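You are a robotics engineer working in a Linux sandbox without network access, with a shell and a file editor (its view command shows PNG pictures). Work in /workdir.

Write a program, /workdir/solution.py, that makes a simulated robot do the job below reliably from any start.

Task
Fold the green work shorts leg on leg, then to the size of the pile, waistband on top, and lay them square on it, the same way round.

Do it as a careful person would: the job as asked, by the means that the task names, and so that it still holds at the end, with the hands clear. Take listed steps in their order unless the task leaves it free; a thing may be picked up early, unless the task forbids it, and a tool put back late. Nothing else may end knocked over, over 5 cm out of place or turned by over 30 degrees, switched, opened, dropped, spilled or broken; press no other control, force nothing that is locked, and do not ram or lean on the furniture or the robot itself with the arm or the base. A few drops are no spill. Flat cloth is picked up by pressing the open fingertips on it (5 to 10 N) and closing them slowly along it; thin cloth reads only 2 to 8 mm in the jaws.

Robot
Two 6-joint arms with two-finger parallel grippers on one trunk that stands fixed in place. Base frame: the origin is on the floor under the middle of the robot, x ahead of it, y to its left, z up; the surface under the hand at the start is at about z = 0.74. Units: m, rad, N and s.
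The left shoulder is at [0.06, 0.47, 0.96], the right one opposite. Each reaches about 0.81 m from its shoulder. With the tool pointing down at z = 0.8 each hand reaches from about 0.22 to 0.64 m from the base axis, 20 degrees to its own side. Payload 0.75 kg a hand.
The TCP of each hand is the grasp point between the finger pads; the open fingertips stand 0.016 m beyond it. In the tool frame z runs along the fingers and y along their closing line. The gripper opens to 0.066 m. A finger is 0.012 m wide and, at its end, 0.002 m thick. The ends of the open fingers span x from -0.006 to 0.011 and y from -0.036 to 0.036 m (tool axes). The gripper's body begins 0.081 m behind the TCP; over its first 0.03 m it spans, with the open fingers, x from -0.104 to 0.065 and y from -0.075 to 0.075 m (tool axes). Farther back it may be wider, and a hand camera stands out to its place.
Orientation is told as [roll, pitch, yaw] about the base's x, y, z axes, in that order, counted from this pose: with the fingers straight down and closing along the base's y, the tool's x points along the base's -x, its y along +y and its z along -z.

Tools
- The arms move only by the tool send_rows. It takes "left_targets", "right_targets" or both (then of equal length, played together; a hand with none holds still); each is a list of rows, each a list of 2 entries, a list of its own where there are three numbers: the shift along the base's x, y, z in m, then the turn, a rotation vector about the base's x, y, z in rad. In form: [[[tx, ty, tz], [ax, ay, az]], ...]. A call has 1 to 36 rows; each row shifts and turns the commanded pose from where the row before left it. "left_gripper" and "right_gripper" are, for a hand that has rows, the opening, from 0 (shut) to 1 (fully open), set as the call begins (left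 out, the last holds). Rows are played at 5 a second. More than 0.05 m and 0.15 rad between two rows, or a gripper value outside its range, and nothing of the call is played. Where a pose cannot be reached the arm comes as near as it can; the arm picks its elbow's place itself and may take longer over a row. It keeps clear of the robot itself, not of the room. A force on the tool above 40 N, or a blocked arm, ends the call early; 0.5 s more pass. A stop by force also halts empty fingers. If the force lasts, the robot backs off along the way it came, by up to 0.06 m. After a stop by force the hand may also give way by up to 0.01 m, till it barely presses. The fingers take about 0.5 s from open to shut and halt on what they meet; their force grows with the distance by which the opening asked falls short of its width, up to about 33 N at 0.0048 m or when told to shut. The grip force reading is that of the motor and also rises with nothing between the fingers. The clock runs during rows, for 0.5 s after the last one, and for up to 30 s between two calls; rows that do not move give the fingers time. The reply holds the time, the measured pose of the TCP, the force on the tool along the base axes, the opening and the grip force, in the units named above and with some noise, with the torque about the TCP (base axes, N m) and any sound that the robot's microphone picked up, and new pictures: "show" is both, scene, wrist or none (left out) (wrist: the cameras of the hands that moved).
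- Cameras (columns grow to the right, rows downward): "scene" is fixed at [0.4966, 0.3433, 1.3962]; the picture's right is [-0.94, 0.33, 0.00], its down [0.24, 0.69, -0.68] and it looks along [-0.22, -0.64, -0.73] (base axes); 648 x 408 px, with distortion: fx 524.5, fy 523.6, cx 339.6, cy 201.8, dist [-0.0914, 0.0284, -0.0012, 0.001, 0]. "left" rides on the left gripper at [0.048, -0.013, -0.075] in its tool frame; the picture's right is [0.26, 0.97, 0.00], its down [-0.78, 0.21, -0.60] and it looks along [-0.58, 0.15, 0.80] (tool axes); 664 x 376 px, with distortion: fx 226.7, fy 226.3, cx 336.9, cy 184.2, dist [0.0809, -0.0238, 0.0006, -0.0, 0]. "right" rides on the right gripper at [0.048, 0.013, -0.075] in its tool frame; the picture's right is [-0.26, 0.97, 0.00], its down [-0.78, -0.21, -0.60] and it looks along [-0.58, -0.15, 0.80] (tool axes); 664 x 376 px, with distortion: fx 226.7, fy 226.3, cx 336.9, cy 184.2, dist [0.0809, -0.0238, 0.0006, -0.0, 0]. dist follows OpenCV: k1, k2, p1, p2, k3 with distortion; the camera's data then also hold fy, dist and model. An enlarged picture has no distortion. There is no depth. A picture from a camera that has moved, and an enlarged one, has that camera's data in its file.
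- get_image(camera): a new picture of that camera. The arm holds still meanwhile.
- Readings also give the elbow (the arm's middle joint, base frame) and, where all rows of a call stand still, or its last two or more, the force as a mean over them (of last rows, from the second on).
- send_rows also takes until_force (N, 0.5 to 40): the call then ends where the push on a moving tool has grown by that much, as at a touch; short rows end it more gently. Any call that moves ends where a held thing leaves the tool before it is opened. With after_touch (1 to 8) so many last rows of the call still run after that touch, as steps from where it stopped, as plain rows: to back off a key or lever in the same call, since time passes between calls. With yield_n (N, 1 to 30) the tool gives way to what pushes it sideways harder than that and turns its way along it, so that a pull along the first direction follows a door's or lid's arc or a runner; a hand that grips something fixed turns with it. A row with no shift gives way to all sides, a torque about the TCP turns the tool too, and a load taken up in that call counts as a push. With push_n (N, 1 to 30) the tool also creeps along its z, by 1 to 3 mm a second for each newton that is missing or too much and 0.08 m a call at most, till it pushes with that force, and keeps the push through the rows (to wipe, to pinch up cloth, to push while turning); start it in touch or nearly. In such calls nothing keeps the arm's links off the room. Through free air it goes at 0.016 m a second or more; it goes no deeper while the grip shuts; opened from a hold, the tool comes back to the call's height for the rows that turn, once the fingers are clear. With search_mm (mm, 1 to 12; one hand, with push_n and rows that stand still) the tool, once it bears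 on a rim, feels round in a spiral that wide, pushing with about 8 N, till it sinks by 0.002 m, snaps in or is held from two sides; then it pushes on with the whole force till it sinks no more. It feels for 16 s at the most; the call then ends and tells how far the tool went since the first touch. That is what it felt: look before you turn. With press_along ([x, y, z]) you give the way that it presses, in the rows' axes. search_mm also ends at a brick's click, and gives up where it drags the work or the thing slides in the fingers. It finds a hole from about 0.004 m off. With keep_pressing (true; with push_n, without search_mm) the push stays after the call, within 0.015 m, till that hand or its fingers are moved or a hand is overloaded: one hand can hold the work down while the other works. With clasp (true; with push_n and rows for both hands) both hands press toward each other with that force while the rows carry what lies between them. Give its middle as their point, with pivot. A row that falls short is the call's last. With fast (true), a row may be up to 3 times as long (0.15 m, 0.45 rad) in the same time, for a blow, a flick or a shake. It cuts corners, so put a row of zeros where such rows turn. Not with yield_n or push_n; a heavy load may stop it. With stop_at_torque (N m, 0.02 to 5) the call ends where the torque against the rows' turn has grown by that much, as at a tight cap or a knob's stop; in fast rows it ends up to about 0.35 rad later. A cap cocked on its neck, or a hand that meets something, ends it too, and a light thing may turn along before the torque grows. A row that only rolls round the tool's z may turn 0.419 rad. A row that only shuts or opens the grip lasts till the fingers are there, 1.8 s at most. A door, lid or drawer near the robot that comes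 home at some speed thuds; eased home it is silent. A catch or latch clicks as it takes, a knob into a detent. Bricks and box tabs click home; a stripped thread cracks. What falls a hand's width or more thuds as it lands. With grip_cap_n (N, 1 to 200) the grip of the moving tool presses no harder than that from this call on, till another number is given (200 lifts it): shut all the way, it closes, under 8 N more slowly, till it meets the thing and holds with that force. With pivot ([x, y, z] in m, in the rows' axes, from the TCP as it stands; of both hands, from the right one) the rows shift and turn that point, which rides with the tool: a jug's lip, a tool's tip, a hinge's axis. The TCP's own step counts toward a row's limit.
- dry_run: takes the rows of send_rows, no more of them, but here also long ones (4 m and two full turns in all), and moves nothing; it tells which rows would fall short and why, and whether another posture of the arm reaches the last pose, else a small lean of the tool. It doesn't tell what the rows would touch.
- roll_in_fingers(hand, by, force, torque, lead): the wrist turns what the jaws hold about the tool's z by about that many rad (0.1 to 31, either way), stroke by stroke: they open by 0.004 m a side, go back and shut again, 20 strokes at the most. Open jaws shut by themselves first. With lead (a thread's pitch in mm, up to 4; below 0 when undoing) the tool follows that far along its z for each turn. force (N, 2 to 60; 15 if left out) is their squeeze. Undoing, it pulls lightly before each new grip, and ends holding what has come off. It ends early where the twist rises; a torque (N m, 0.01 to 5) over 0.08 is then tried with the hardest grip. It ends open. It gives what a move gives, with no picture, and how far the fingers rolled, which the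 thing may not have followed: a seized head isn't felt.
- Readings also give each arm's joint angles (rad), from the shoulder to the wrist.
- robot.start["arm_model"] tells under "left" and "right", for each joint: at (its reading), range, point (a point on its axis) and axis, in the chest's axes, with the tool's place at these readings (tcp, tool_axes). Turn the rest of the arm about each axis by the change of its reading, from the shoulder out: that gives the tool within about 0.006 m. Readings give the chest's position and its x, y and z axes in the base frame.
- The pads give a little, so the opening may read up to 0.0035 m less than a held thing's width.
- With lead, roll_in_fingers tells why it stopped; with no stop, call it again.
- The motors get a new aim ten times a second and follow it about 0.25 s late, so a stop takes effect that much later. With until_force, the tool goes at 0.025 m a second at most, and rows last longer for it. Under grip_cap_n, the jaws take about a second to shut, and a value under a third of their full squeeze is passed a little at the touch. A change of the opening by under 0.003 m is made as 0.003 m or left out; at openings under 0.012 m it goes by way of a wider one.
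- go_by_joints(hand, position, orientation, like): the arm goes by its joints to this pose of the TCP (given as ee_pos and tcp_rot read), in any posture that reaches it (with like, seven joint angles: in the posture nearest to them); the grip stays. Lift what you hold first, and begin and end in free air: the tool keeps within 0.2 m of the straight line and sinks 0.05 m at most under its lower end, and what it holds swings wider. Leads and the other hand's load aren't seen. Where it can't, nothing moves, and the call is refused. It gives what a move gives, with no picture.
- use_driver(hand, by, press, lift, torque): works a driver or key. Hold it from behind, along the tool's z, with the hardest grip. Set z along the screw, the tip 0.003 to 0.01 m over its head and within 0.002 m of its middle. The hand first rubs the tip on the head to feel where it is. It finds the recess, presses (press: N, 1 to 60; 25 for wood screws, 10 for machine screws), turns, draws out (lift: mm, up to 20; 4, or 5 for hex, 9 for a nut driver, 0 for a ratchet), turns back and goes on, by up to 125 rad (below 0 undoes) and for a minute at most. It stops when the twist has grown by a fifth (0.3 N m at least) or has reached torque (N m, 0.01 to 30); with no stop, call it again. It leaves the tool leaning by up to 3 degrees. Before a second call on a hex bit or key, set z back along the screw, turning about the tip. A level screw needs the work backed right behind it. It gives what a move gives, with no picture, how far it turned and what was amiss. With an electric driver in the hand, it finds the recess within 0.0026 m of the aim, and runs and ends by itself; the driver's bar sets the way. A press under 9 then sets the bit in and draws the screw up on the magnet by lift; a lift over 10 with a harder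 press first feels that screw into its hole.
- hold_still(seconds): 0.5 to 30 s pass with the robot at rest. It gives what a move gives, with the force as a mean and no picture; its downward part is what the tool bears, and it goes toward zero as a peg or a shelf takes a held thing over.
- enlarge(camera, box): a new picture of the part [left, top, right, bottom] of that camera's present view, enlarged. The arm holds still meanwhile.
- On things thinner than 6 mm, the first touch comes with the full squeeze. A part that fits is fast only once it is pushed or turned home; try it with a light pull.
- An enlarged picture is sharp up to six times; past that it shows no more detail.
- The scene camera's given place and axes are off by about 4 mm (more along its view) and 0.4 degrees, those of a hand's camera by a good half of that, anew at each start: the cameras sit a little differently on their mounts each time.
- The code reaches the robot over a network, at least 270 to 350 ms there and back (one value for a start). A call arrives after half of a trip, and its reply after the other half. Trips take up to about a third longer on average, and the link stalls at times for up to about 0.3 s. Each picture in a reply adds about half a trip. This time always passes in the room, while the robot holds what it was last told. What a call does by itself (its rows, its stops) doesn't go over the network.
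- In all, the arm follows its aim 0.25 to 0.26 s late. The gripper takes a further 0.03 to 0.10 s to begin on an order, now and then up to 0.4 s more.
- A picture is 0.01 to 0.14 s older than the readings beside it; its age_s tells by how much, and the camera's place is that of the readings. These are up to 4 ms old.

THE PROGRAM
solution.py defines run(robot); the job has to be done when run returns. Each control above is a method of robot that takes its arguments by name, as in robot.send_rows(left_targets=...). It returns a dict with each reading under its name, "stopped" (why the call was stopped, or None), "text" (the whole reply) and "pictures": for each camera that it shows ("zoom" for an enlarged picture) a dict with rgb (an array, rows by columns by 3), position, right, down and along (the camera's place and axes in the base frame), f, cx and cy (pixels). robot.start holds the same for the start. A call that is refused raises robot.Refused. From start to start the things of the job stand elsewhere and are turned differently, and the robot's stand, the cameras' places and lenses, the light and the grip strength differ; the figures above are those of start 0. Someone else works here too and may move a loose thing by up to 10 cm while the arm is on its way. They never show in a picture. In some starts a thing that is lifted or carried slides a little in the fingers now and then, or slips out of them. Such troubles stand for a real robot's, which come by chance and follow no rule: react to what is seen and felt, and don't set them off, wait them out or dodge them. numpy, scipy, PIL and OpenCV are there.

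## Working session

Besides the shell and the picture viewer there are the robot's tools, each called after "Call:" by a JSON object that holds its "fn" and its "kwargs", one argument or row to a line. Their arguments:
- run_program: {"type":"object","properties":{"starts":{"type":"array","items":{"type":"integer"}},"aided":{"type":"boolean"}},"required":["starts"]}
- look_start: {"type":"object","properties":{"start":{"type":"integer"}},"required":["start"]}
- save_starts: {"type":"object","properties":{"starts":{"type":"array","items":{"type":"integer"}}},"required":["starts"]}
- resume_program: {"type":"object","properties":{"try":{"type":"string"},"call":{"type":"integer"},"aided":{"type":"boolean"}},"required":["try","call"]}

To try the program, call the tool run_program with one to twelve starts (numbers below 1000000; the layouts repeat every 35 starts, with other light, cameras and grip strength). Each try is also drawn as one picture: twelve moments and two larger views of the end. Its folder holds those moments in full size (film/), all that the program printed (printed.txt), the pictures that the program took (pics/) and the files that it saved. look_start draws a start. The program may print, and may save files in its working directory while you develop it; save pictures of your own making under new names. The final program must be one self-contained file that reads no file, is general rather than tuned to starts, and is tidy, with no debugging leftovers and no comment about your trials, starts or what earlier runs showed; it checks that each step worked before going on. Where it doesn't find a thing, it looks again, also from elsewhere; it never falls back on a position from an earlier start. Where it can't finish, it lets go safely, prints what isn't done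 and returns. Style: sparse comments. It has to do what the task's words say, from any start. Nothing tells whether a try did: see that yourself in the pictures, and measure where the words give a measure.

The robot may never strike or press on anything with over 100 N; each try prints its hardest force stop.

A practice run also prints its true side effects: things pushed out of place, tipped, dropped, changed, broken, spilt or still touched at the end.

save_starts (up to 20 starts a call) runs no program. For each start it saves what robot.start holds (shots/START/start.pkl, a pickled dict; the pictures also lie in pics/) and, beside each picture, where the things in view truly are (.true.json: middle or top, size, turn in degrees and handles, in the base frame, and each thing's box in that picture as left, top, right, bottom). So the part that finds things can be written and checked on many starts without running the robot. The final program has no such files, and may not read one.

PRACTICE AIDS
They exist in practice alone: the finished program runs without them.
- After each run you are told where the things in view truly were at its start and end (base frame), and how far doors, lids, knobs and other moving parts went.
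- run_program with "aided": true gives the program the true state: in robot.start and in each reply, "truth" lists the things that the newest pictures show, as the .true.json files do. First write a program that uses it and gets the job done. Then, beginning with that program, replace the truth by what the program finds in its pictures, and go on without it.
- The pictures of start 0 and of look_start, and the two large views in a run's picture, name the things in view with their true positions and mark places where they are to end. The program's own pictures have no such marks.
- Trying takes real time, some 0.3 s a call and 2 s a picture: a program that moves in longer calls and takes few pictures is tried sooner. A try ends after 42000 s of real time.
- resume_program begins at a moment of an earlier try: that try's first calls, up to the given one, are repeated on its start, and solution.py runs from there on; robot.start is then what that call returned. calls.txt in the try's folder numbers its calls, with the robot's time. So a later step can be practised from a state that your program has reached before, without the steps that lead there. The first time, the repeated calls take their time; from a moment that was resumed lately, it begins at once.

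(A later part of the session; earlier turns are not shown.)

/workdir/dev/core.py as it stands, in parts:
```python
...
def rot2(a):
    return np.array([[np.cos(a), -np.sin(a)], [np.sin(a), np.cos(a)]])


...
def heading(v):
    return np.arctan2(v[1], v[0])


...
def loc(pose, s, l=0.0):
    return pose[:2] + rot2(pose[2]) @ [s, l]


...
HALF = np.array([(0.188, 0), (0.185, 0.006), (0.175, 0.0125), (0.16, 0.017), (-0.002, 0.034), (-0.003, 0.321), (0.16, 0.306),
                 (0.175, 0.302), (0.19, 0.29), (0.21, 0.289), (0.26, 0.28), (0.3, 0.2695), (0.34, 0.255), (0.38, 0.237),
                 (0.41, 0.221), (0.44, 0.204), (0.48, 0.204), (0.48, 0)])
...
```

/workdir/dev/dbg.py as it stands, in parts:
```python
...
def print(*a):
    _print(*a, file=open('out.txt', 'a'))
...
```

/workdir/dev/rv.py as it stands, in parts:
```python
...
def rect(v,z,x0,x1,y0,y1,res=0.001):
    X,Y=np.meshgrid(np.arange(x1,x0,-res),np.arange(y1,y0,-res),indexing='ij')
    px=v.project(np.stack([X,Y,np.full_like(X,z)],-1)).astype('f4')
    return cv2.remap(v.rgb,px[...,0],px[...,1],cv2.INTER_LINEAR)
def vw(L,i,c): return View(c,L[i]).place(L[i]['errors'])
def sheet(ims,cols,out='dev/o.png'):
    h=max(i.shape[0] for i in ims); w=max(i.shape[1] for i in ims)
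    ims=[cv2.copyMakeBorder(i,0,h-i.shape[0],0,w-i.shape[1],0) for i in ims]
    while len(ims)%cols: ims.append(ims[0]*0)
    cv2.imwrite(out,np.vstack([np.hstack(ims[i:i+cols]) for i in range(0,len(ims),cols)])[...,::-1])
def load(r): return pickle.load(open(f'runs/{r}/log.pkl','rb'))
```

```bash
cd /workdir; cat dev/rig.py dev/dbg.py dev/common.py dev/e10.py dev/build.py
```

```text
# ---------------------------------------------------------------- motion

class Rig:
    """The two arms, driven in calibrated coordinates. A pose is (fingertips' middle, tool axes)."""

    def __init__(self, robot):
        self.robot, self.now = robot, robot.start
        self.errors = np.zeros(len(SPREAD))
        self.aim = {h: tool(self.now, h) for h in HANDS}
        self.whites = {c: View(c, self.now).white() for c in self.now['pictures']}

    def shifted(self, hand, tip, R, sign):
        """From a pose as read to the true one (sign 1), or back (sign -1)."""
        k = 15 * HANDS.index(hand)
        p, C = tip, R
        for _ in range(1 if sign > 0 else 3):
            e = sign * hinges(hand, p, C, p) @ self.errors[k:k + 9]
            p, C = tip + e[3:], turn(e[:3]) @ R
        return p, C

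    def pose(self, hand):
        return self.shifted(hand, *tool(self.now, hand), 1)

    def goal(self, hand):
        return self.shifted(hand, *self.aim[hand], 1)

    def width(self, hand):
        return self.now[hand + '_width']

    def strain(self, hand, tip, R, sink=0.0):
        return strain(hand, *self.shifted(hand, tip, R, -1), sink).sum()

    def lean(self, hand, tip, R, sink=0.0, cost=(1, 1, 1)):
        """The pose with the least lean from R that the arm can take."""
        p, C = self.shifted(hand, tip, R, -1)
        best = np.zeros(3)
        if strain(hand, p, C, sink).any():
            for span in (1.0, 0.25, 0.06, 0.015):
                v = best + span * TURNS
                best = v[np.argmin(((v * cost)**2).sum(1) + 300 * strain(hand, p, C @ turn(v), sink).sum(0))]
        return tip, R @ turn(best)

    def views(self):
        return [View(c, self.now).place(self.errors).segment(self.whites[c]) for c in self.now['pictures']]

    def send(self, **call):
        self.now = self.robot.send_rows(**call)
        return not (self.now['stopped'] or 'out of reach' in self.now['text'])

    def move(self, paths, step=0.048, grip=None, hold=0, show='none', **options):
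        """Plays each hand's list of poses, in step with each other. False if the call ended early."""
        paths = {h: [self.aim[h]] + [self.shifted(h, *q, -1) for q in (p if isinstance(p, list) else [p])] for h, p in paths.items()}
        legs = max(map(len, paths.values()))
        paths = {h: p + p[-1:] * (legs - len(p)) for h, p in paths.items()}
        spins = {h: np.array([between(a[1], b[1]) for a, b in zip(p, p[1:])]) for h, p in paths.items()}
        length = np.zeros(legs - 1)
        for h, p in paths.items():
            spin = np.linalg.norm(spins[h], axis=1)
            length = np.maximum(length, (np.linalg.norm(np.diff([q[0] for q in p], axis=0), axis=1) + 0.02 * spin) / step)
            length = np.maximum(length, spin / 0.145)
        marks = np.r_[0, np.cumsum(length + 1e-6)]
        count = int(np.ceil(marks[-1]))
        place = np.interp(np.linspace(0, marks[-1], count + 1), marks, np.arange(legs))
        leg = np.minimum(place.astype(int), legs - 2)
        rows = {}
        for h, p in paths.items():
            Rs = [turn(spins[h][i] * k) @ p[i][1] for i, k in zip(leg, place - leg)]
            tcps = [p[i][0] + k * (p[i + 1][0] - p[i][0]) - R @ TIP for i, k, R in zip(leg, place - leg, Rs)]
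            rows[h] = [[(tcps[i + 1] - tcps[i]).tolist(), between(Rs[i], Rs[i + 1]).tolist()] for i in range(count)]
            rows[h] += [[[0, 0, 0], [0, 0, 0]]] * hold
        for i in range(0, count + hold, 36):
            call = {h + '_targets': r[i:i + 36] for h, r in rows.items()}
            if grip is not None:
                call.update({h + '_gripper': grip[h] if isinstance(grip, dict) else grip for h in rows})
            if not self.send(show=show if i + 36 >= count + hold else 'none', **call, **options):
                self.settle(paths)
                return False
        self.aim.update({h: p[-1] for h, p in paths.items()})
        if 'push_n' in options:
            for h in paths:
                self.aim[h] = at(self.aim[h][0], tool(self.now, h)[0][2] - 0.008), self.aim[h][1]
        return True

    def settle(self, hands):
        """Counts the next move from where the hands are, so that it makes up for their lag."""
        self.aim.update({h: tool(self.now, h) for h in hands})

    def stay(self, hands, **options):
        return self.move({h: self.goal(h) for h in hands}, **options)

    def rise(self, hands, dz, **options):
        return self.move({h: self.lean(h, self.goal(h)[0] + dz * Z, self.goal(h)[1]) for h in hands}, **options)

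    def hover(self, spots, opening, **options):
        return self.move({h: [self.lean(h, p + 0.07 * Z, R), (p + 0.025 * Z, R)] for h, (p, R) in spots.items()}, grip=opening, **options)

    def press(self, spots, force, **options):
        self.settle(spots)
        return self.move({h: (p + 0.004 * Z, R) for h, (p, R) in spots.items()}, step=0.015, hold=3, push_n=force,
                         press_along=[0, 0, -1], **options)


import time, pickle, sys
np.set_printoptions(precision=4, suppress=True, linewidth=220)
_print = print
def print(*a):
    _print(*a, file=open('out.txt', 'a'))
def angs(R):
    a = np.degrees(Rot.from_matrix(R @ DOWN).as_euler('ZXY'))
    return np.array([a[0], -a[2], a[1]]).round(1)
LOG = []; T0 = time.time()
_send, _move = Rig.send, Rig.move
def send(s, **c):
    ok = _send(s, **c); LOG.append(dict(s.now, errors=s.errors.copy())); return ok
def move(s, paths, **k):
    want = {h: (p[-1] if isinstance(p, list) else p) for h, p in paths.items()}
    ok = _move(s, paths, **k); L = s.now
    f = sys._getframe(1); tag = f.f_code.co_name + '<' + f.f_back.f_code.co_name
    extra = [l for l in L['text'].split('\n') if l and not l.startswith(('left_', 'right_', 't:', 'chest', 'left joints allow', 'right joints allow', 'pictures'))]
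    print(f"[{len(LOG)} {tag}] t={L['t']} wall={time.time()-T0:.0f} {L['stopped'] or ''} {extra or ''}")
    for h in paths:
        p, R = s.pose(h)
        print('   ', h[0], p.round(3), angs(R), 'err', (1000*(p - want[h][0])).round(0), np.degrees(between(want[h][1], R) @ R).round(1), 'F', L[h + '_ft_force'], 'Tx', round(L[h + '_wrist_torque'] @ R[:, 0], 2), 'w', L[h + '_width'])
    t = truth(s)
    if t and L['pictures']: print('    T', np.array(t['own_corners']).round(3).tolist(), 'neck', t['neck'], 'top', t['top_z'], 'open', t['lies_open'])
    return ok
Rig.send, Rig.move = send, move
def truth(s, name='green'):
    for t in s.now.get('truth') or []:
        if t['name'].startswith(name) and (name == 'green' or t['centre'][2] > 0.757): return t
def save():
    pickle.dump(LOG, open('log.pkl', 'wb'))
def variant(robot, table):
    p = robot.start['pictures']['scene']['position']
    return min(table, key=lambda k: np.linalg.norm(np.array(CAMS[k]) - p))

def tframe(t):
    N = np.array(t['neck'][:2]); c = np.array(t['own_corners'])[:, :2]
    a = heading(N - (c[0] + c[1]) / 2)
    return np.r_[N - 0.478 * u(a), a]

def half(s):
    return np.interp(s, HALF[5:-1, 0], HALF[5:-1, 1])

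def survey(rig):
    looks = [rig.views()]
    rig.move({'left': rig.lean('left', np.array([0.36, 0.25, 0.93]), ori(D(-50), D(-10))),
              'right': rig.lean('right', np.array([0.36, -0.1, 0.93]), ori(D(50), D(-10)))}, hold=2, show='wrist')
    looks.append(rig.views())
    pose, _ = locate(FLAT, looks[0], ZT, np.array([0.22, 0.04, 0]))
    rig.errors, poses = calibrate(looks, [pose] * 2, rig.errors)
    print('cal', poses, rig.errors[:9], rig.errors[15:24])
    return poses[-1]

def slide(rig, start, end):
    ks = np.linspace(0, 1, 7)
    spots = np.array([(s, l) for s in np.arange(0.08, 0.43, 0.02) for l in np.arange(-0.26, 0.27, 0.02) if abs(l) < half(s) - 0.05 and (s > 0.24 or abs(l) > 0.08)])
    swing = end[2] - start[2]
    track = np.array([(1 - k) * loc(start, 0.23) + k * loc(end, 0.23) + (spots - [0.23, 0]) @ rot2(start[2] + k * swing).T for k in ks])
    cost = {}
    for h in HANDS:
        r = np.linalg.norm(track - SHOULDER[h][:2], axis=2)
        cost[h] = 5 * np.maximum(r.max(0) - 0.6, 0) + 10 * np.maximum(0.26 - track[..., 0].min(0), 0) + 10 * np.maximum(0.3 - r.min(0), 0)
    apart = np.linalg.norm(spots[:, None] - spots, axis=2)
    off = np.linalg.norm((spots[:, None] + spots) / 2 - [0.23, 0], axis=2)
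    order = (track[:, :, None, 1] - track[:, None, :, 1]).min(0)
    total = cost['left'][:, None] + cost['right'] - np.minimum(apart, 0.34) + 0.7 * off + 5 * np.maximum(0.24 - apart, 0) + 5 * np.maximum(0.1 - order, 0)
    pick = np.unravel_index(total.argmin(), total.shape)
    paths = {h: [rig.lean(h, at(p, ZT), ori(swing * (k - 0.5)), 0.025) for p, k in zip(track[:, i], ks)] for h, i in zip(HANDS, pick)}
    stroke(rig, paths)

def stroke(rig, paths, step=0.035, force=2, show='scene'):
    first = {h: p[0] for h, p in paths.items()}
    rig.hover(first, 0)
    rig.press(first, force)
    rig.move({h: [(at(p, rig.goal(h)[0][2]), R) for p, R in path[1:]] for h, path in paths.items()}, step=step, push_n=force, press_along=[0, 0, -1])
    rig.rise(paths, 0.08, show=show)

PUSH = dict(press_along=[0, 0, -1])

def level(rig, spots, force):
    for k in range(2):
        off = {h: np.arcsin(R[2, 1]) - np.arcsin(rig.pose(h)[1][2, 1]) for h, (p, R) in spots.items()}
        if max(map(abs, off.values())) < D(0.45): break
        rig.move({h: (rig.goal(h)[0], rig.goal(h)[1] @ turn([-1.2 * off[h], 0, 0])) for h in spots}, hold=1, push_n=force, **PUSH)

def pinch(rig, spots, force=8, opening=1.0, to=0.0, near=False):
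    if near: rig.move({h: (p + 0.025 * Z, R) for h, (p, R) in spots.items()}, grip=opening, show='wrist')
    else: rig.hover(spots, opening, show='wrist')
    rig.press(spots, force)
    level(rig, spots, force)
    rig.stay(spots, grip=to, show='wrist')

def overlap(rig, pose, V):
    R = ori(pose[2]); kind, way, o = V['kind'], V['way'], V['o']
    c = V.get('c', 0.08)
    stroke(rig, {h: [rig.lean(h, at(loc(pose, 0.11, g * l), ZT), R, 0.02) for l in (0.122 + c / 2, 0.122)] for h, g in zip(HANDS, (1, -1))}, step=0.015)
    rig.move({'left': rig.lean('left', at(loc(pose, 0.44), 0.86), R)}, grip=1)
    R2 = ori(pose[2] + (np.pi / 2 if way == 'pleat' else 0))
    s = 0.042 if way == 'pleat' else 0.033
    spot = lambda l, z=0.0: {'right': rig.lean('right', at(loc(pose, s, l), ZT + z), R2, 0.02, (20, 1, 1))}
    if kind == 'close':
        pinch(rig, {'right': (at(loc(pose, 0.033, -0.003), ZT), R)}, to=V['to'])
        p, C = rig.goal('right')
        rig.move({'right': (p + 0.035 * Z, C)})
        rig.move({'right': (p + 0.07 * Z, C)}, grip=o)
        rig.move({'right': (p + 0.07 * Z, R2)})
        pinch(rig, spot(-0.002, 0.003), opening=o, near=True)
    elif kind == 'carry':
        inset = 0.014 if way == 'pleat' else 0.033 * o + 0.008
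        pinch(rig, spot(-0.005 - inset), opening=o)
        p, C = rig.goal('right')
        rig.move({'right': [(p + 0.045 * Z, C), (at(loc(pose, s, inset), p[2] + 0.045), C)]}, step=0.03, show='wrist')
        rig.press(spot(inset, 0.003), 3)
        rig.stay(['right'], grip=o, show='wrist')
        rig.stay(['right'], hold=2, push_n=8, **PUSH)
        level(rig, spot(inset), 8)
        rig.stay(['right'], grip=0, show='wrist')
    else:
        pinch(rig, spot(-0.002, 0.003), opening=o)
    print('== hem', rig.width('right'))

def span_pose(rig, M, g, z, span, home, keep, roll=0.0):
    """Both hands on a level line; home holds each hand's (side, yaw offset, lean at the pinch)."""
    return {h: rig.lean(h, at(M + k * span * u(g), z), turn(roll * at(u(g), 0)) @ ori(g + f) @ turn(keep * v), 0.01 if z < 0.8 else -0.005) for h, (k, f, v) in home.items()}

def grips(rig, first, second, offsets):
    A, B = rig.pose(first)[0][:2], rig.pose(second)[0][:2]
    g = heading(B - A)
    home = {h: (k, offsets[h], Rot.from_matrix(ori(g + offsets[h]).T @ rig.goal(h)[1]).as_rotvec()) for h, k in ((first, -0.5), (second, 0.5))}
    return (A + B) / 2, g, np.linalg.norm(B - A), home

P = lambda seq: {h: [q[h] for q in seq] for h in HANDS}

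def fold1(rig, pose, V):
    overlap(rig, pose, V)
    pinch(rig, {'left': rig.lean('left', at(loc(pose, 0.44), ZT), ori(pose[2]), 0.025, (20, 1, 1))})
    M0, g0, span, home = grips(rig, 'right', 'left', {'left': 0, 'right': np.pi / 2 if V['way'] == 'pleat' else 0})
    span += 0.002
    g1 = D(82); M1 = np.array([0.258, -0.18]) + span / 2 * u(g1); Mh = M1 + 0.32 * u(g1 - np.pi / 2)
    up = [span_pose(rig, M0 + (Mh - M0) * k**1.5, g0 + (g1 - g0) * k**1.5, ZT + 0.32 * min(1, 1.25 * k), span, home, 1 - k) for k in np.linspace(0, 1, 11)[1:]]
    rig.move(P(up[:3]), show='both')
    print('== lifted', rig.width('right'))
    if min(rig.width(h) for h in HANDS) < 0.001:
        return None
    rig.move(P(up[3:]), show='both')
    down = [span_pose(rig, Mh + (M1 - Mh) * k, g1, ZT + 0.01 + 0.28 * (1 - k**1.15), span, home, 0, D(10) * k) for k in np.linspace(0, 1, 9)[1:]]
    rig.move(P(down), show='wrist')
    H = rig.pose('right')[0][:2]
    rig.stay(HANDS, grip=0.8 if V['way'] != 'pleat' else {'left': 0.8, 'right': V['o']})
    rig.move({'left': [(rig.goal('left')[0] + 0.08 * Z, rig.goal('left')[1]), rig.lean('left', np.array([0.32, 0.2, 0.98]), ori(D(-45), D(-15)))],
              'right': [(rig.goal('right')[0] + 0.08 * Z, rig.goal('right')[1]), rig.lean('right', np.array([0.36, -0.2, 0.98]), ori(D(30), D(-15)))]}, show='both')
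    return H

def fold2(rig, H, pile, V):
    t = truth(rig); c = np.array(t['own_corners'])[:, :2]; N = np.array(t['neck'][:2])
    a = heading(N - (H + 0.02 * u(D(172))))
    pose = np.r_[N - 0.48 * u(a), a]
    s_out = 0.207 + 0.55 * (((c[0] + c[1]) / 2 - pose[:2]) @ u(a)) * 0.85
    A, B = loc(pose, 0.207, -0.03), loc(pose, s_out, -0.252)
    g = heading(B - A); print('== fold2', pose, s_out)
    rig.move({'left': [rig.lean('left', np.array([0.3, 0.15, 0.93]), ori(D(-110))), rig.lean('left', at(A + [0, 0.04], 0.85), ori(g - np.pi))],
              'right': rig.lean('right', at(B - [0, 0.05], 0.86), ori(g, 0.2))}, grip=1)
    spots = {'left': rig.lean('left', at(A, ZT + 0.002), ori(g - np.pi, D(-6)), 0.02, (20, 1, 1)), 'right': rig.lean('right', at(B, ZT + 0.002), ori(g), 0.02, (20, 1, 1))}
    pinch(rig, spots, 7)
    if min(rig.width(h) for h in HANDS) < 0.001: return
    M0, g0, span, home = grips(rig, 'left', 'right', {'left': -np.pi, 'right': 0})
    span += 0.002
    g1 = D(-40); M1 = np.array([0.285, -0.06]) + span / 2 * u(g1); Mh = M1 + 0.23 * u(g1 + np.pi / 2)
    up = [span_pose(rig, M0 + (Mh - M0) * k**1.5, g0 + (g1 - g0) * k**1.5, ZT + 0.225 * min(1, 1.25 * k), span, home, 1 - k) for k in np.linspace(0, 1, 9)[1:]]
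    rig.move(P(up), show='both')
    down = [span_pose(rig, Mh + (M1 - Mh) * k, g1, ZT + 0.02 + 0.165 * (1 - k**1.2), span, home, 0) for k in np.linspace(0, 1, 9)[1:]]
    rig.move(P(down), show='both')
    rig.stay(['left'], grip=0.8)
    p, R = rig.goal('left')
    rig.move({'left': [(p + 0.1 * Z, R), rig.lean('left', np.array([0.3, 0.0, 0.98]), ori(D(-140))), rig.lean('left', np.array([0.36, 0.0, 1.0]), ori(D(-80), D(-15)))], 'right': rig.goal('right')}, grip={'left': 1, 'right': 0}, show='both')
    diag, Lt = D(49), 0.24
    a0, a1 = g1 + np.pi / 2, pile[2]
    H0, H1 = rig.goal('right')[0][:2], loc(pile, -0.119, -0.097)
    A0, A1 = H0 + Lt * u(a0 + diag), H1 + Lt * u(a1 + diag)
    d = np.linalg.norm(A1 - A0); T0, T1 = -d * u(a0 + diag), -d * u(a1 + diag)
    path = []
    for k in np.linspace(0, 1, 17)[1:]:
        A = (2*k**3 - 3*k*k + 1) * A0 + (k**3 - 2*k*k + k) * T0 + (3*k*k - 2*k**3) * A1 + (k**3 - k*k) * T1
        T = (6*k*k - 6*k) * (A0 - A1) + (3*k*k - 4*k + 1) * T0 + (3*k*k - 2*k) * T1
        path.append(rig.lean('right', at(A + Lt * T / np.linalg.norm(T), np.interp(k, [0, 0.06, 0.6, 1], [0.79, 0.825, 0.825, 0.795])), ori(heading(-T) - diag - np.pi / 2)))
    for i in range(0, 16, 4):
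        rig.move({'right': path[i:i + 4], 'left': rig.goal('left')}, show='both', step=0.035)
    rig.stay(['right'], grip=0.8)
    p, R = rig.goal('right')
    rig.move({'right': [(p + 0.1 * Z, R), rig.lean('right', np.array([0.33, -0.48, 1.03]), ori(0, -0.4))], 'left': rig.goal('left')}, grip=1, show='both')

def run(robot):
    table = {1: dict(kind='close', way='side', o=0.7, to=0), 36: dict(kind='close', way='side', o=1.0, to=0), 71: dict(kind='close', way='side', o=0.55, to=0.25),
             106: dict(kind='close', way='pleat', o=0.7, to=0.45), 141: dict(kind='close', way='pleat', o=0.7, to=0.1),
             176: dict(kind='carry', way='side', o=0.7), 211: dict(kind='carry', way='side', o=0.55), 246: dict(kind='carry', way='pleat', o=0.7), 281: dict(kind='carry', way='pleat', o=0.55),
             316: dict(kind='push', way='side', o=0.7, c=0.14), 351: dict(kind='push', way='pleat', o=0.7, c=0.125), 386: dict(kind='push', way='side', o=1.0, c=0.11)}
    V = table[variant(robot, table)]; print(V)
    rig = Rig(robot)
    try:
        pose = survey(rig)
        slide(rig, pose, np.array([0.232, 0.02, D(22)]))
        pose = tframe(truth(rig))
        H = fold1(rig, pose, V)
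        if H is not None:
            fold2(rig, H, np.array([0.356, -0.491, D(8)]), V)
    finally:
        save()
import sys, pickle, glob, os
cams={int(os.path.basename(d)):[round(float(x),4) for x in pickle.load(open(d+'/start.pkl','rb'))['pictures']['scene']['position']] for d in glob.glob('shots/*')}
open('solution.py','w').write(''.join(open(f).read()+'\n' for f in sys.argv[1:])+'\nCAMS = '+repr(cams)+'\n')
```

```bash
cd /workdir; cat dev/rv.py /tmp/a.py dev/fake.py /tmp/f3.py; ls runs; ls runs/015* | head -30; du -sh runs
```

```text
import sys,pickle
exec(open('dev/core.py').read())
def rect(v,z,x0,x1,y0,y1,res=0.001):
    X,Y=np.meshgrid(np.arange(x1,x0,-res),np.arange(y1,y0,-res),indexing='ij')
    px=v.project(np.stack([X,Y,np.full_like(X,z)],-1)).astype('f4')
    return cv2.remap(v.rgb,px[...,0],px[...,1],cv2.INTER_LINEAR)
def vw(L,i,c): return View(c,L[i]).place(L[i]['errors'])
def sheet(ims,cols,out='dev/o.png'):
    h=max(i.shape[0] for i in ims); w=max(i.shape[1] for i in ims)
    ims=[cv2.copyMakeBorder(i,0,h-i.shape[0],0,w-i.shape[1],0) for i in ims]
    while len(ims)%cols: ims.append(ims[0]*0)
    cv2.imwrite(out,np.vstack([np.hstack(ims[i:i+cols]) for i in range(0,len(ims),cols)])[...,::-1])
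def load(r): return pickle.load(open(f'runs/{r}/log.pkl','rb'))
exec(open('dev/rv.py').read())
import re
A=[];B=[]
for s in (1,36,71,106,141,176,211,246,281,316,351,386):
    r=f'015_start{s}'; L=load(r); txt=open(f'runs/{r}/out.txt').read()
    T=txt.split('\n')
    ws=[(m.group(1),m.group(2)) for m in re.finditer(r'== (hem|lifted) (\S+)',txt)]
    i=int(re.findall(r'\[(\d+) ',txt[:txt.index('== fold2')])[-1])-1
    print(s,T[0],ws,'w2',L[min(i+7,len(L)-1)]['left_width'],L[min(i+7,len(L)-1)]['right_width'],[l[:14]+l[l.index('(row'):][:70] if '(row' in l else l[:150] for l in T if l.startswith('[') and ('reach' in l or len(l)>60)])
    a=rect(vw(L,i,'right'),0.748,0.19,0.62,-0.3,0.32,0.0015); b=rect(vw(L,i,'scene'),0.748,0.19,0.62,-0.3,0.32,0.0015)
    c=rect(vw(L,len(L)-1,'right'),0.78,0.15,0.58,-0.72,-0.22,0.0015).copy()
    pile=np.array([0.356,-0.491,D(8)])
    Pp=np.array([loc(pile,x*0.139,y*0.1585) for x,y in ((1,1),(1,-1),(-1,-1),(-1,1))])
    cv2.polylines(c,[np.int32(np.c_[(-0.22-Pp[:,1]),(0.58-Pp[:,0])]/0.0015)],True,(255,0,0),1)
    im=np.hstack([b,c]); cv2.putText(im,str(s),(5,20),0,0.7,(255,255,0),2); A.append(im)
sheet([np.clip(i*1.3,0,255).astype('u1') for i in A],3)
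import sys, pickle, json, glob, numpy as np
from scipy.spatial.transform import Rotation as Rot
class Fake:
    def __init__(s, g, start, hook=None):
        s.g=g; s.hook=hook
        s.start=pickle.load(open(f'shots/{start}/start.pkl','rb'))
        s.start['truth']=json.load(open(glob.glob(f'shots/{start}/pics/*scene.true.json')[0]))['things']
        s.st=dict(s.start); s.t=0
    def send_rows(s, **k):
        g=s.g; st=dict(s.st); P={}
        for h in ('left','right'):
            p=np.array(st[h+'_ee_pos']); R=g['tool'](st,h)[1]; P[h]=[]
            for d,r in k.get(h+'_targets',[]):
                assert np.linalg.norm(d)<=0.05 and np.linalg.norm(r)<=0.15,(d,r)
                p=p+d; R=Rot.from_rotvec(r).as_matrix()@R; P[h].append(p)
                e=g['strain'](h,p+R@g['TIP'],R)
                if e.max()>0.004: print('   !!',h,p,g['angs'](R),e)
            if not P[h]: P[h]=[p]
            st[h+'_ee_pos']=p.tolist(); st[h+'_tcp_rot']=Rot.from_matrix(R@g['DOWN']).as_euler('xyz').tolist()
            if h+'_gripper' in k: st[h+'_width']=max(0.004,0.066*k[h+'_gripper'])
        n=max(len(P[h]) for h in P)
        dm=min(np.linalg.norm(P['left'][min(i,len(P['left'])-1)]-P['right'][min(i,len(P['right'])-1)]) for i in range(n))
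        if dm<0.22: print('   !! hands',dm)
        s.t+=0.2*n+0.9; st['t']=round(s.t,1); st['stopped']=None; st['text']=''
        s.st=st; return st
    def put(s, pose, folded=False):
        loc=s.g['loc']; t=dict(s.st['truth'][0]); t['neck']=list(loc(pose,.478))+[0]
        t['own_corners']=[list(loc(pose,a,-abs(b) if folded else b))+[0] for a,b in ((0,.317),(0,-.317),(.476,-.197),(.476,.197))]
        s.st['truth']=[t]
import sys; sys.path.insert(0,'dev')
from fake import *
g={}; exec(open('solution.py').read(),g)
V=len(sys.argv)==2
g['save']=lambda:None; g['print']=lambda *a:print(*a) if str(a[0]).startswith(('==','{')) or (V and not str(a[0]).startswith('    T')) else None
o1,o2=g['slide'],g['fold2']
def slide(rig,a,b): o1(rig,a,b); rig.robot.put(b)
def fold2(rig,*a): rig.robot.put(np.array([0.235,-0.21,np.radians(82)]),True); o2(rig,*a)
g['slide']=slide; g['fold2']=fold2
for s in sys.argv[1:]: f=Fake(g,s); g['run'](f); print(f.t)
002_start1
004_start1
006_start1
006_start246
006_start316
007_start1
007_start106
007_start211
007_start316
008_start1
008_start316
009_start1
009_start106
009_start246
009_start316
010_start0
010_start12
010_start17
010_start2
010_start21
010_start26
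010_start3
010_start316
010_start33
010_start4
010_start8
010_start80
011_start1
011_start106
011_start141
011_start176
011_start211
011_start246
011_start281
011_start316
011_start351
011_start36
011_start386
011_start71
012_start386
013_start386
014_start1
014_start106
014_start141
014_start176
014_start211
014_start246
014_start281
014_start316
014_start351
014_start36
014_start386
014_start71
015_start1
015_start106
015_start141
015_start176
015_start211
015_start246
015_start281
015_start316
015_start351
015_start36
015_start386
015_start71
runs/015_start1:
calls.txt
film
film.png
log.pkl
out.txt
pics
printed.txt
solution.py

runs/015_start106:
calls.txt
film
film.png
log.pkl
out.txt
pics
printed.txt
solution.py

runs/015_start141:
calls.txt
film
film.png
log.pkl
out.txt
pics
printed.txt
solution.py

2.0G	runs
```

View /workdir/dev/o.png

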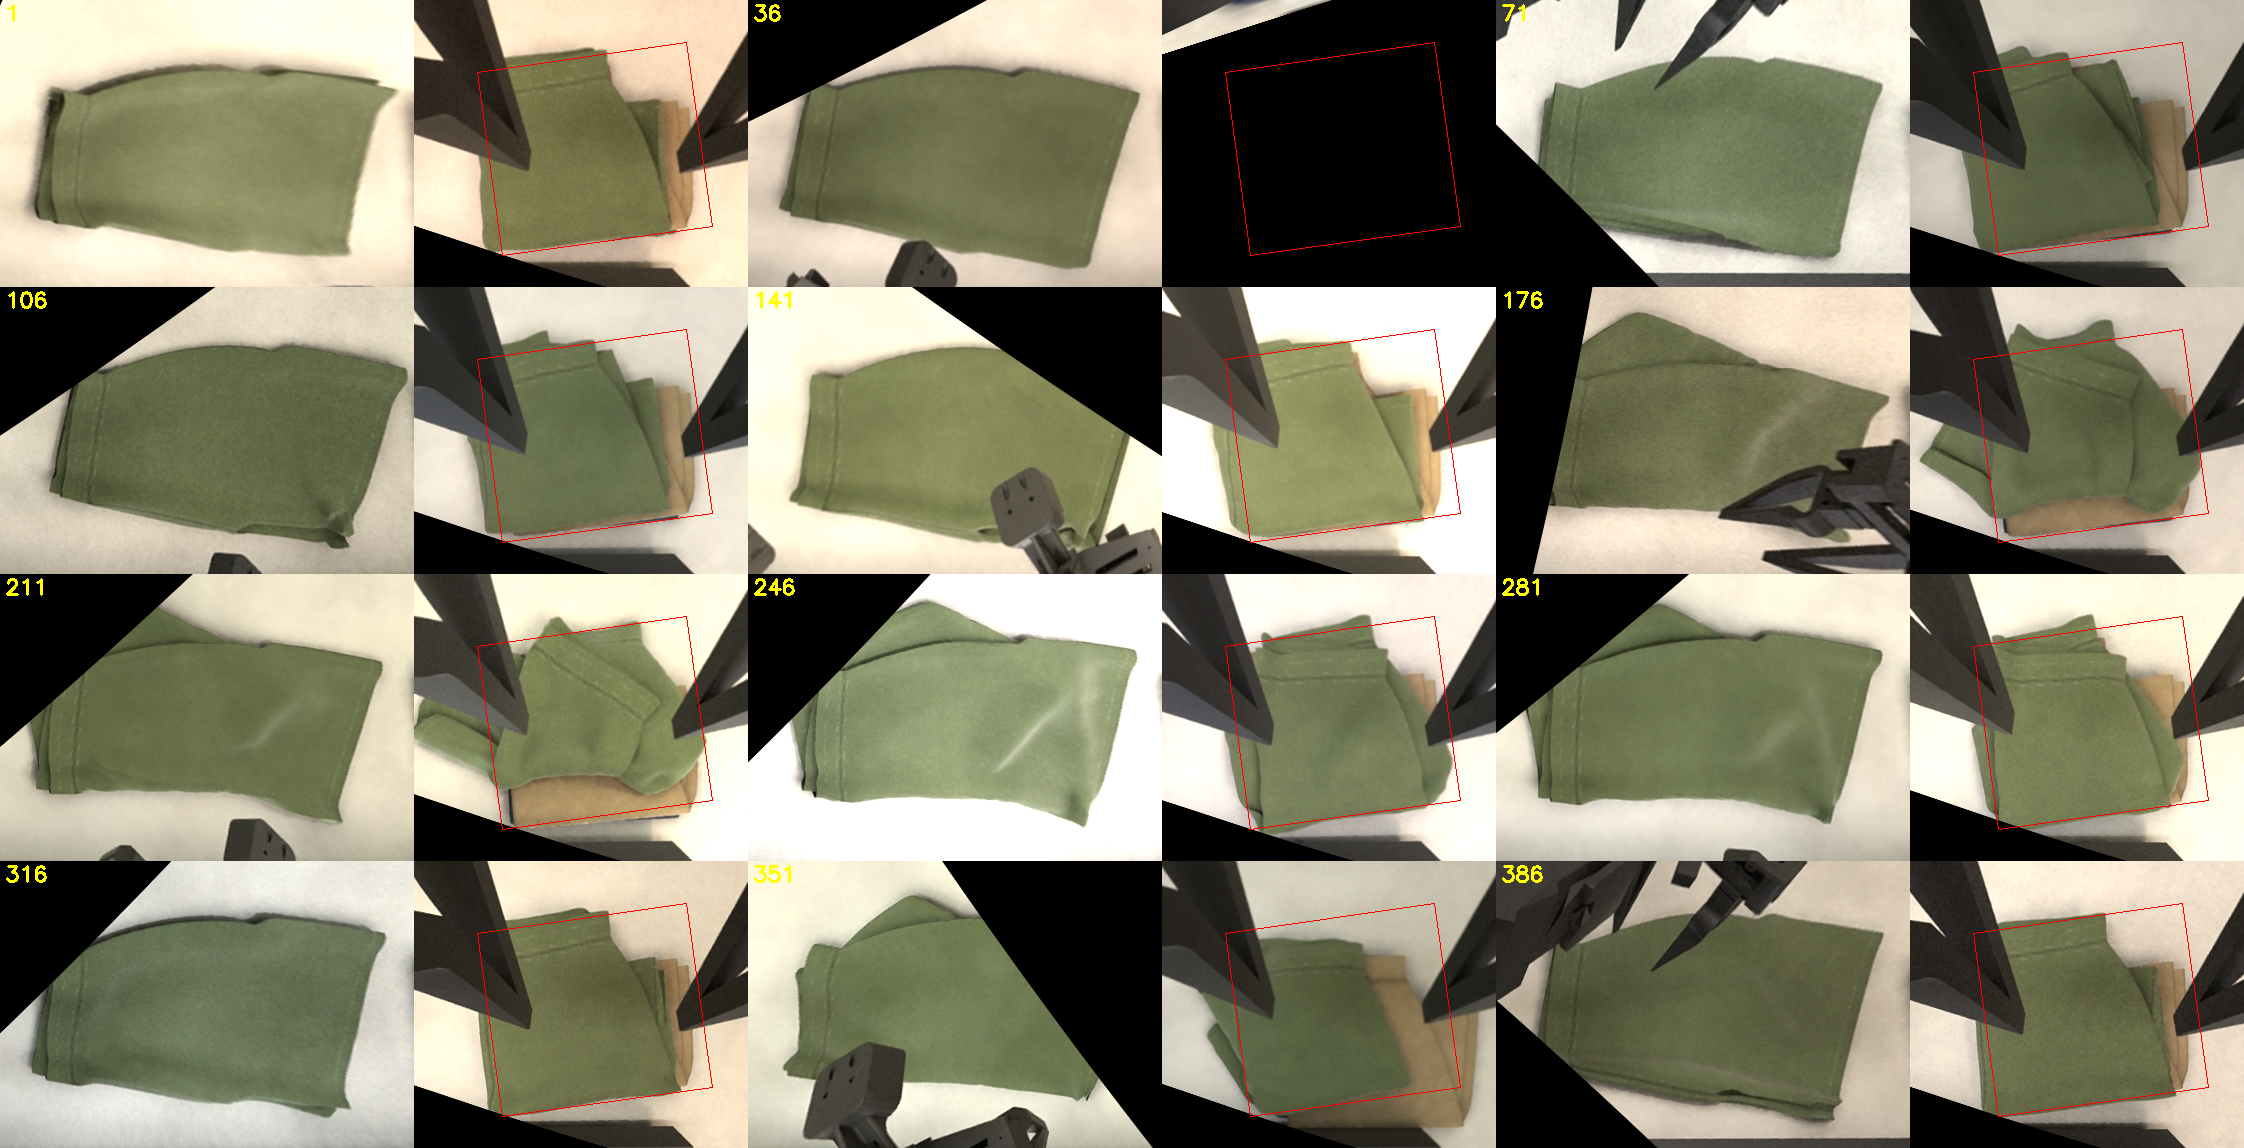

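View /workdir/start0/pics/000_scene.png

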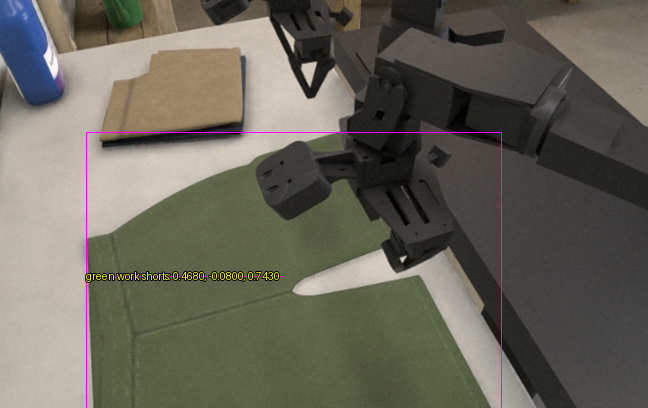

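```bash
cd /workdir; cat > /tmp/b.py <<'EOF'
exec(open('dev/rv.py').read())
import re
A=[]
res=0.0009
for s in (1,36,71,316,386):
    r=f'015_start{s}'; L=load(r); txt=open(f'runs/{r}/out.txt').read()
    i=int(re.findall(r'\[(\d+) ',txt[:txt.index('== fold2')])[-1])-1
    t=[t for t in L[i]['truth'] if t['name'].startswith('green')][0]
    c=np.array(t['own_corners'])[:,:2]; print(s,c.round(3).tolist(),t['neck'],t['top_z'], np.linalg.norm(c[0]-c[3]),np.linalg.norm(c[1]-c[2]))
    hem=(c[0]+c[1])/2; w=(c[2]+c[3])/2
    a=heading(w-hem)-heading(np.array([.476,.317-.197]))
    pose=np.r_[hem-rot2(a)@[0,-.317],a]; print(pose[:2],np.degrees(a), (np.array(t['neck'][:2])-pose[:2])@rot2(a))
    for cam in ('scene','right','left'):
        im=rect(vw(L,i,cam),0.745,0.19,0.62,-0.32,0.32,res).copy()
        Pp=np.array([loc(pose,x,-y) for x,y in HALF])
        cv2.polylines(im,[np.int32(np.c_[(0.32-Pp[:,1]),(0.62-Pp[:,0])]/res)],True,(255,0,0),1)
        cv2.putText(im,str(s),(5,20),0,0.7,(255,255,0),2); A.append(im)
sheet([np.clip(i*1.3,0,255).astype('u1') for i in A],3)
print([ (k,v) for k,v in t.items()])
EOF
python3 /tmp/b.py
```

```text
1 [[0.49, -0.248], [0.491, -0.259], [0.487, 0.234], [0.472, 0.238]] [0.299, 0.267, 0.756] 0.772 0.48633321909982663 0.49301622691347596
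[ 0.18145401 -0.18293387] 77.13785285517984 [ 0.4648108  -0.01443856]
36 [[0.472, -0.25], [0.483, -0.264], [0.496, 0.224], [0.476, 0.234]] [0.312, 0.272, 0.757] 0.77 0.4840165286433925 0.48817312502840626
[ 0.17151947 -0.17414522] 74.84853939228529 [ 0.46735405 -0.01898752]
71 [[0.483, -0.234], [0.498, -0.258], [0.49, 0.233], [0.47, 0.246]] [0.303, 0.269, 0.757] 0.771 0.4801760093965545 0.49106516879127154
[ 0.1815137  -0.17517297] 77.08947739213194 [ 0.46008793 -0.01917396]
316 [[0.487, -0.244], [0.512, -0.248], [0.49, 0.236], [0.438, 0.231]] [0.306, 0.272, 0.753] 0.773 0.4775206801804504 0.48449974200199525
[ 0.18723489 -0.19141519] 80.08471799139677 [ 0.47694374 -0.03719485]
386 [[0.484, -0.253], [0.509, -0.256], [0.502, 0.23], [0.486, 0.228]] [0.32, 0.266, 0.755] 0.77 0.48100415798618623 0.4860504089083765
[ 0.18872081 -0.17859896] 76.14677659675877 [ 0.46309948 -0.02100782]
[('name', 'green work shorts'), ('centre', [0.394, 0.011, 0.746]), ('corners', [[0.509, -0.256, 0.754], [0.502, 0.23, 0.758], [0.32, 0.266, 0.755], [0.234, -0.185, 0.752]]), ('top_z', 0.77), ('own_corners', [[0.484, -0.253, 0.741], [0.509, -0.256, 0.754], [0.502, 0.23, 0.758], [0.486, 0.228, 0.743]]), ('lies_open', 0.5), ('neck', [0.32, 0.266, 0.755])]
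```

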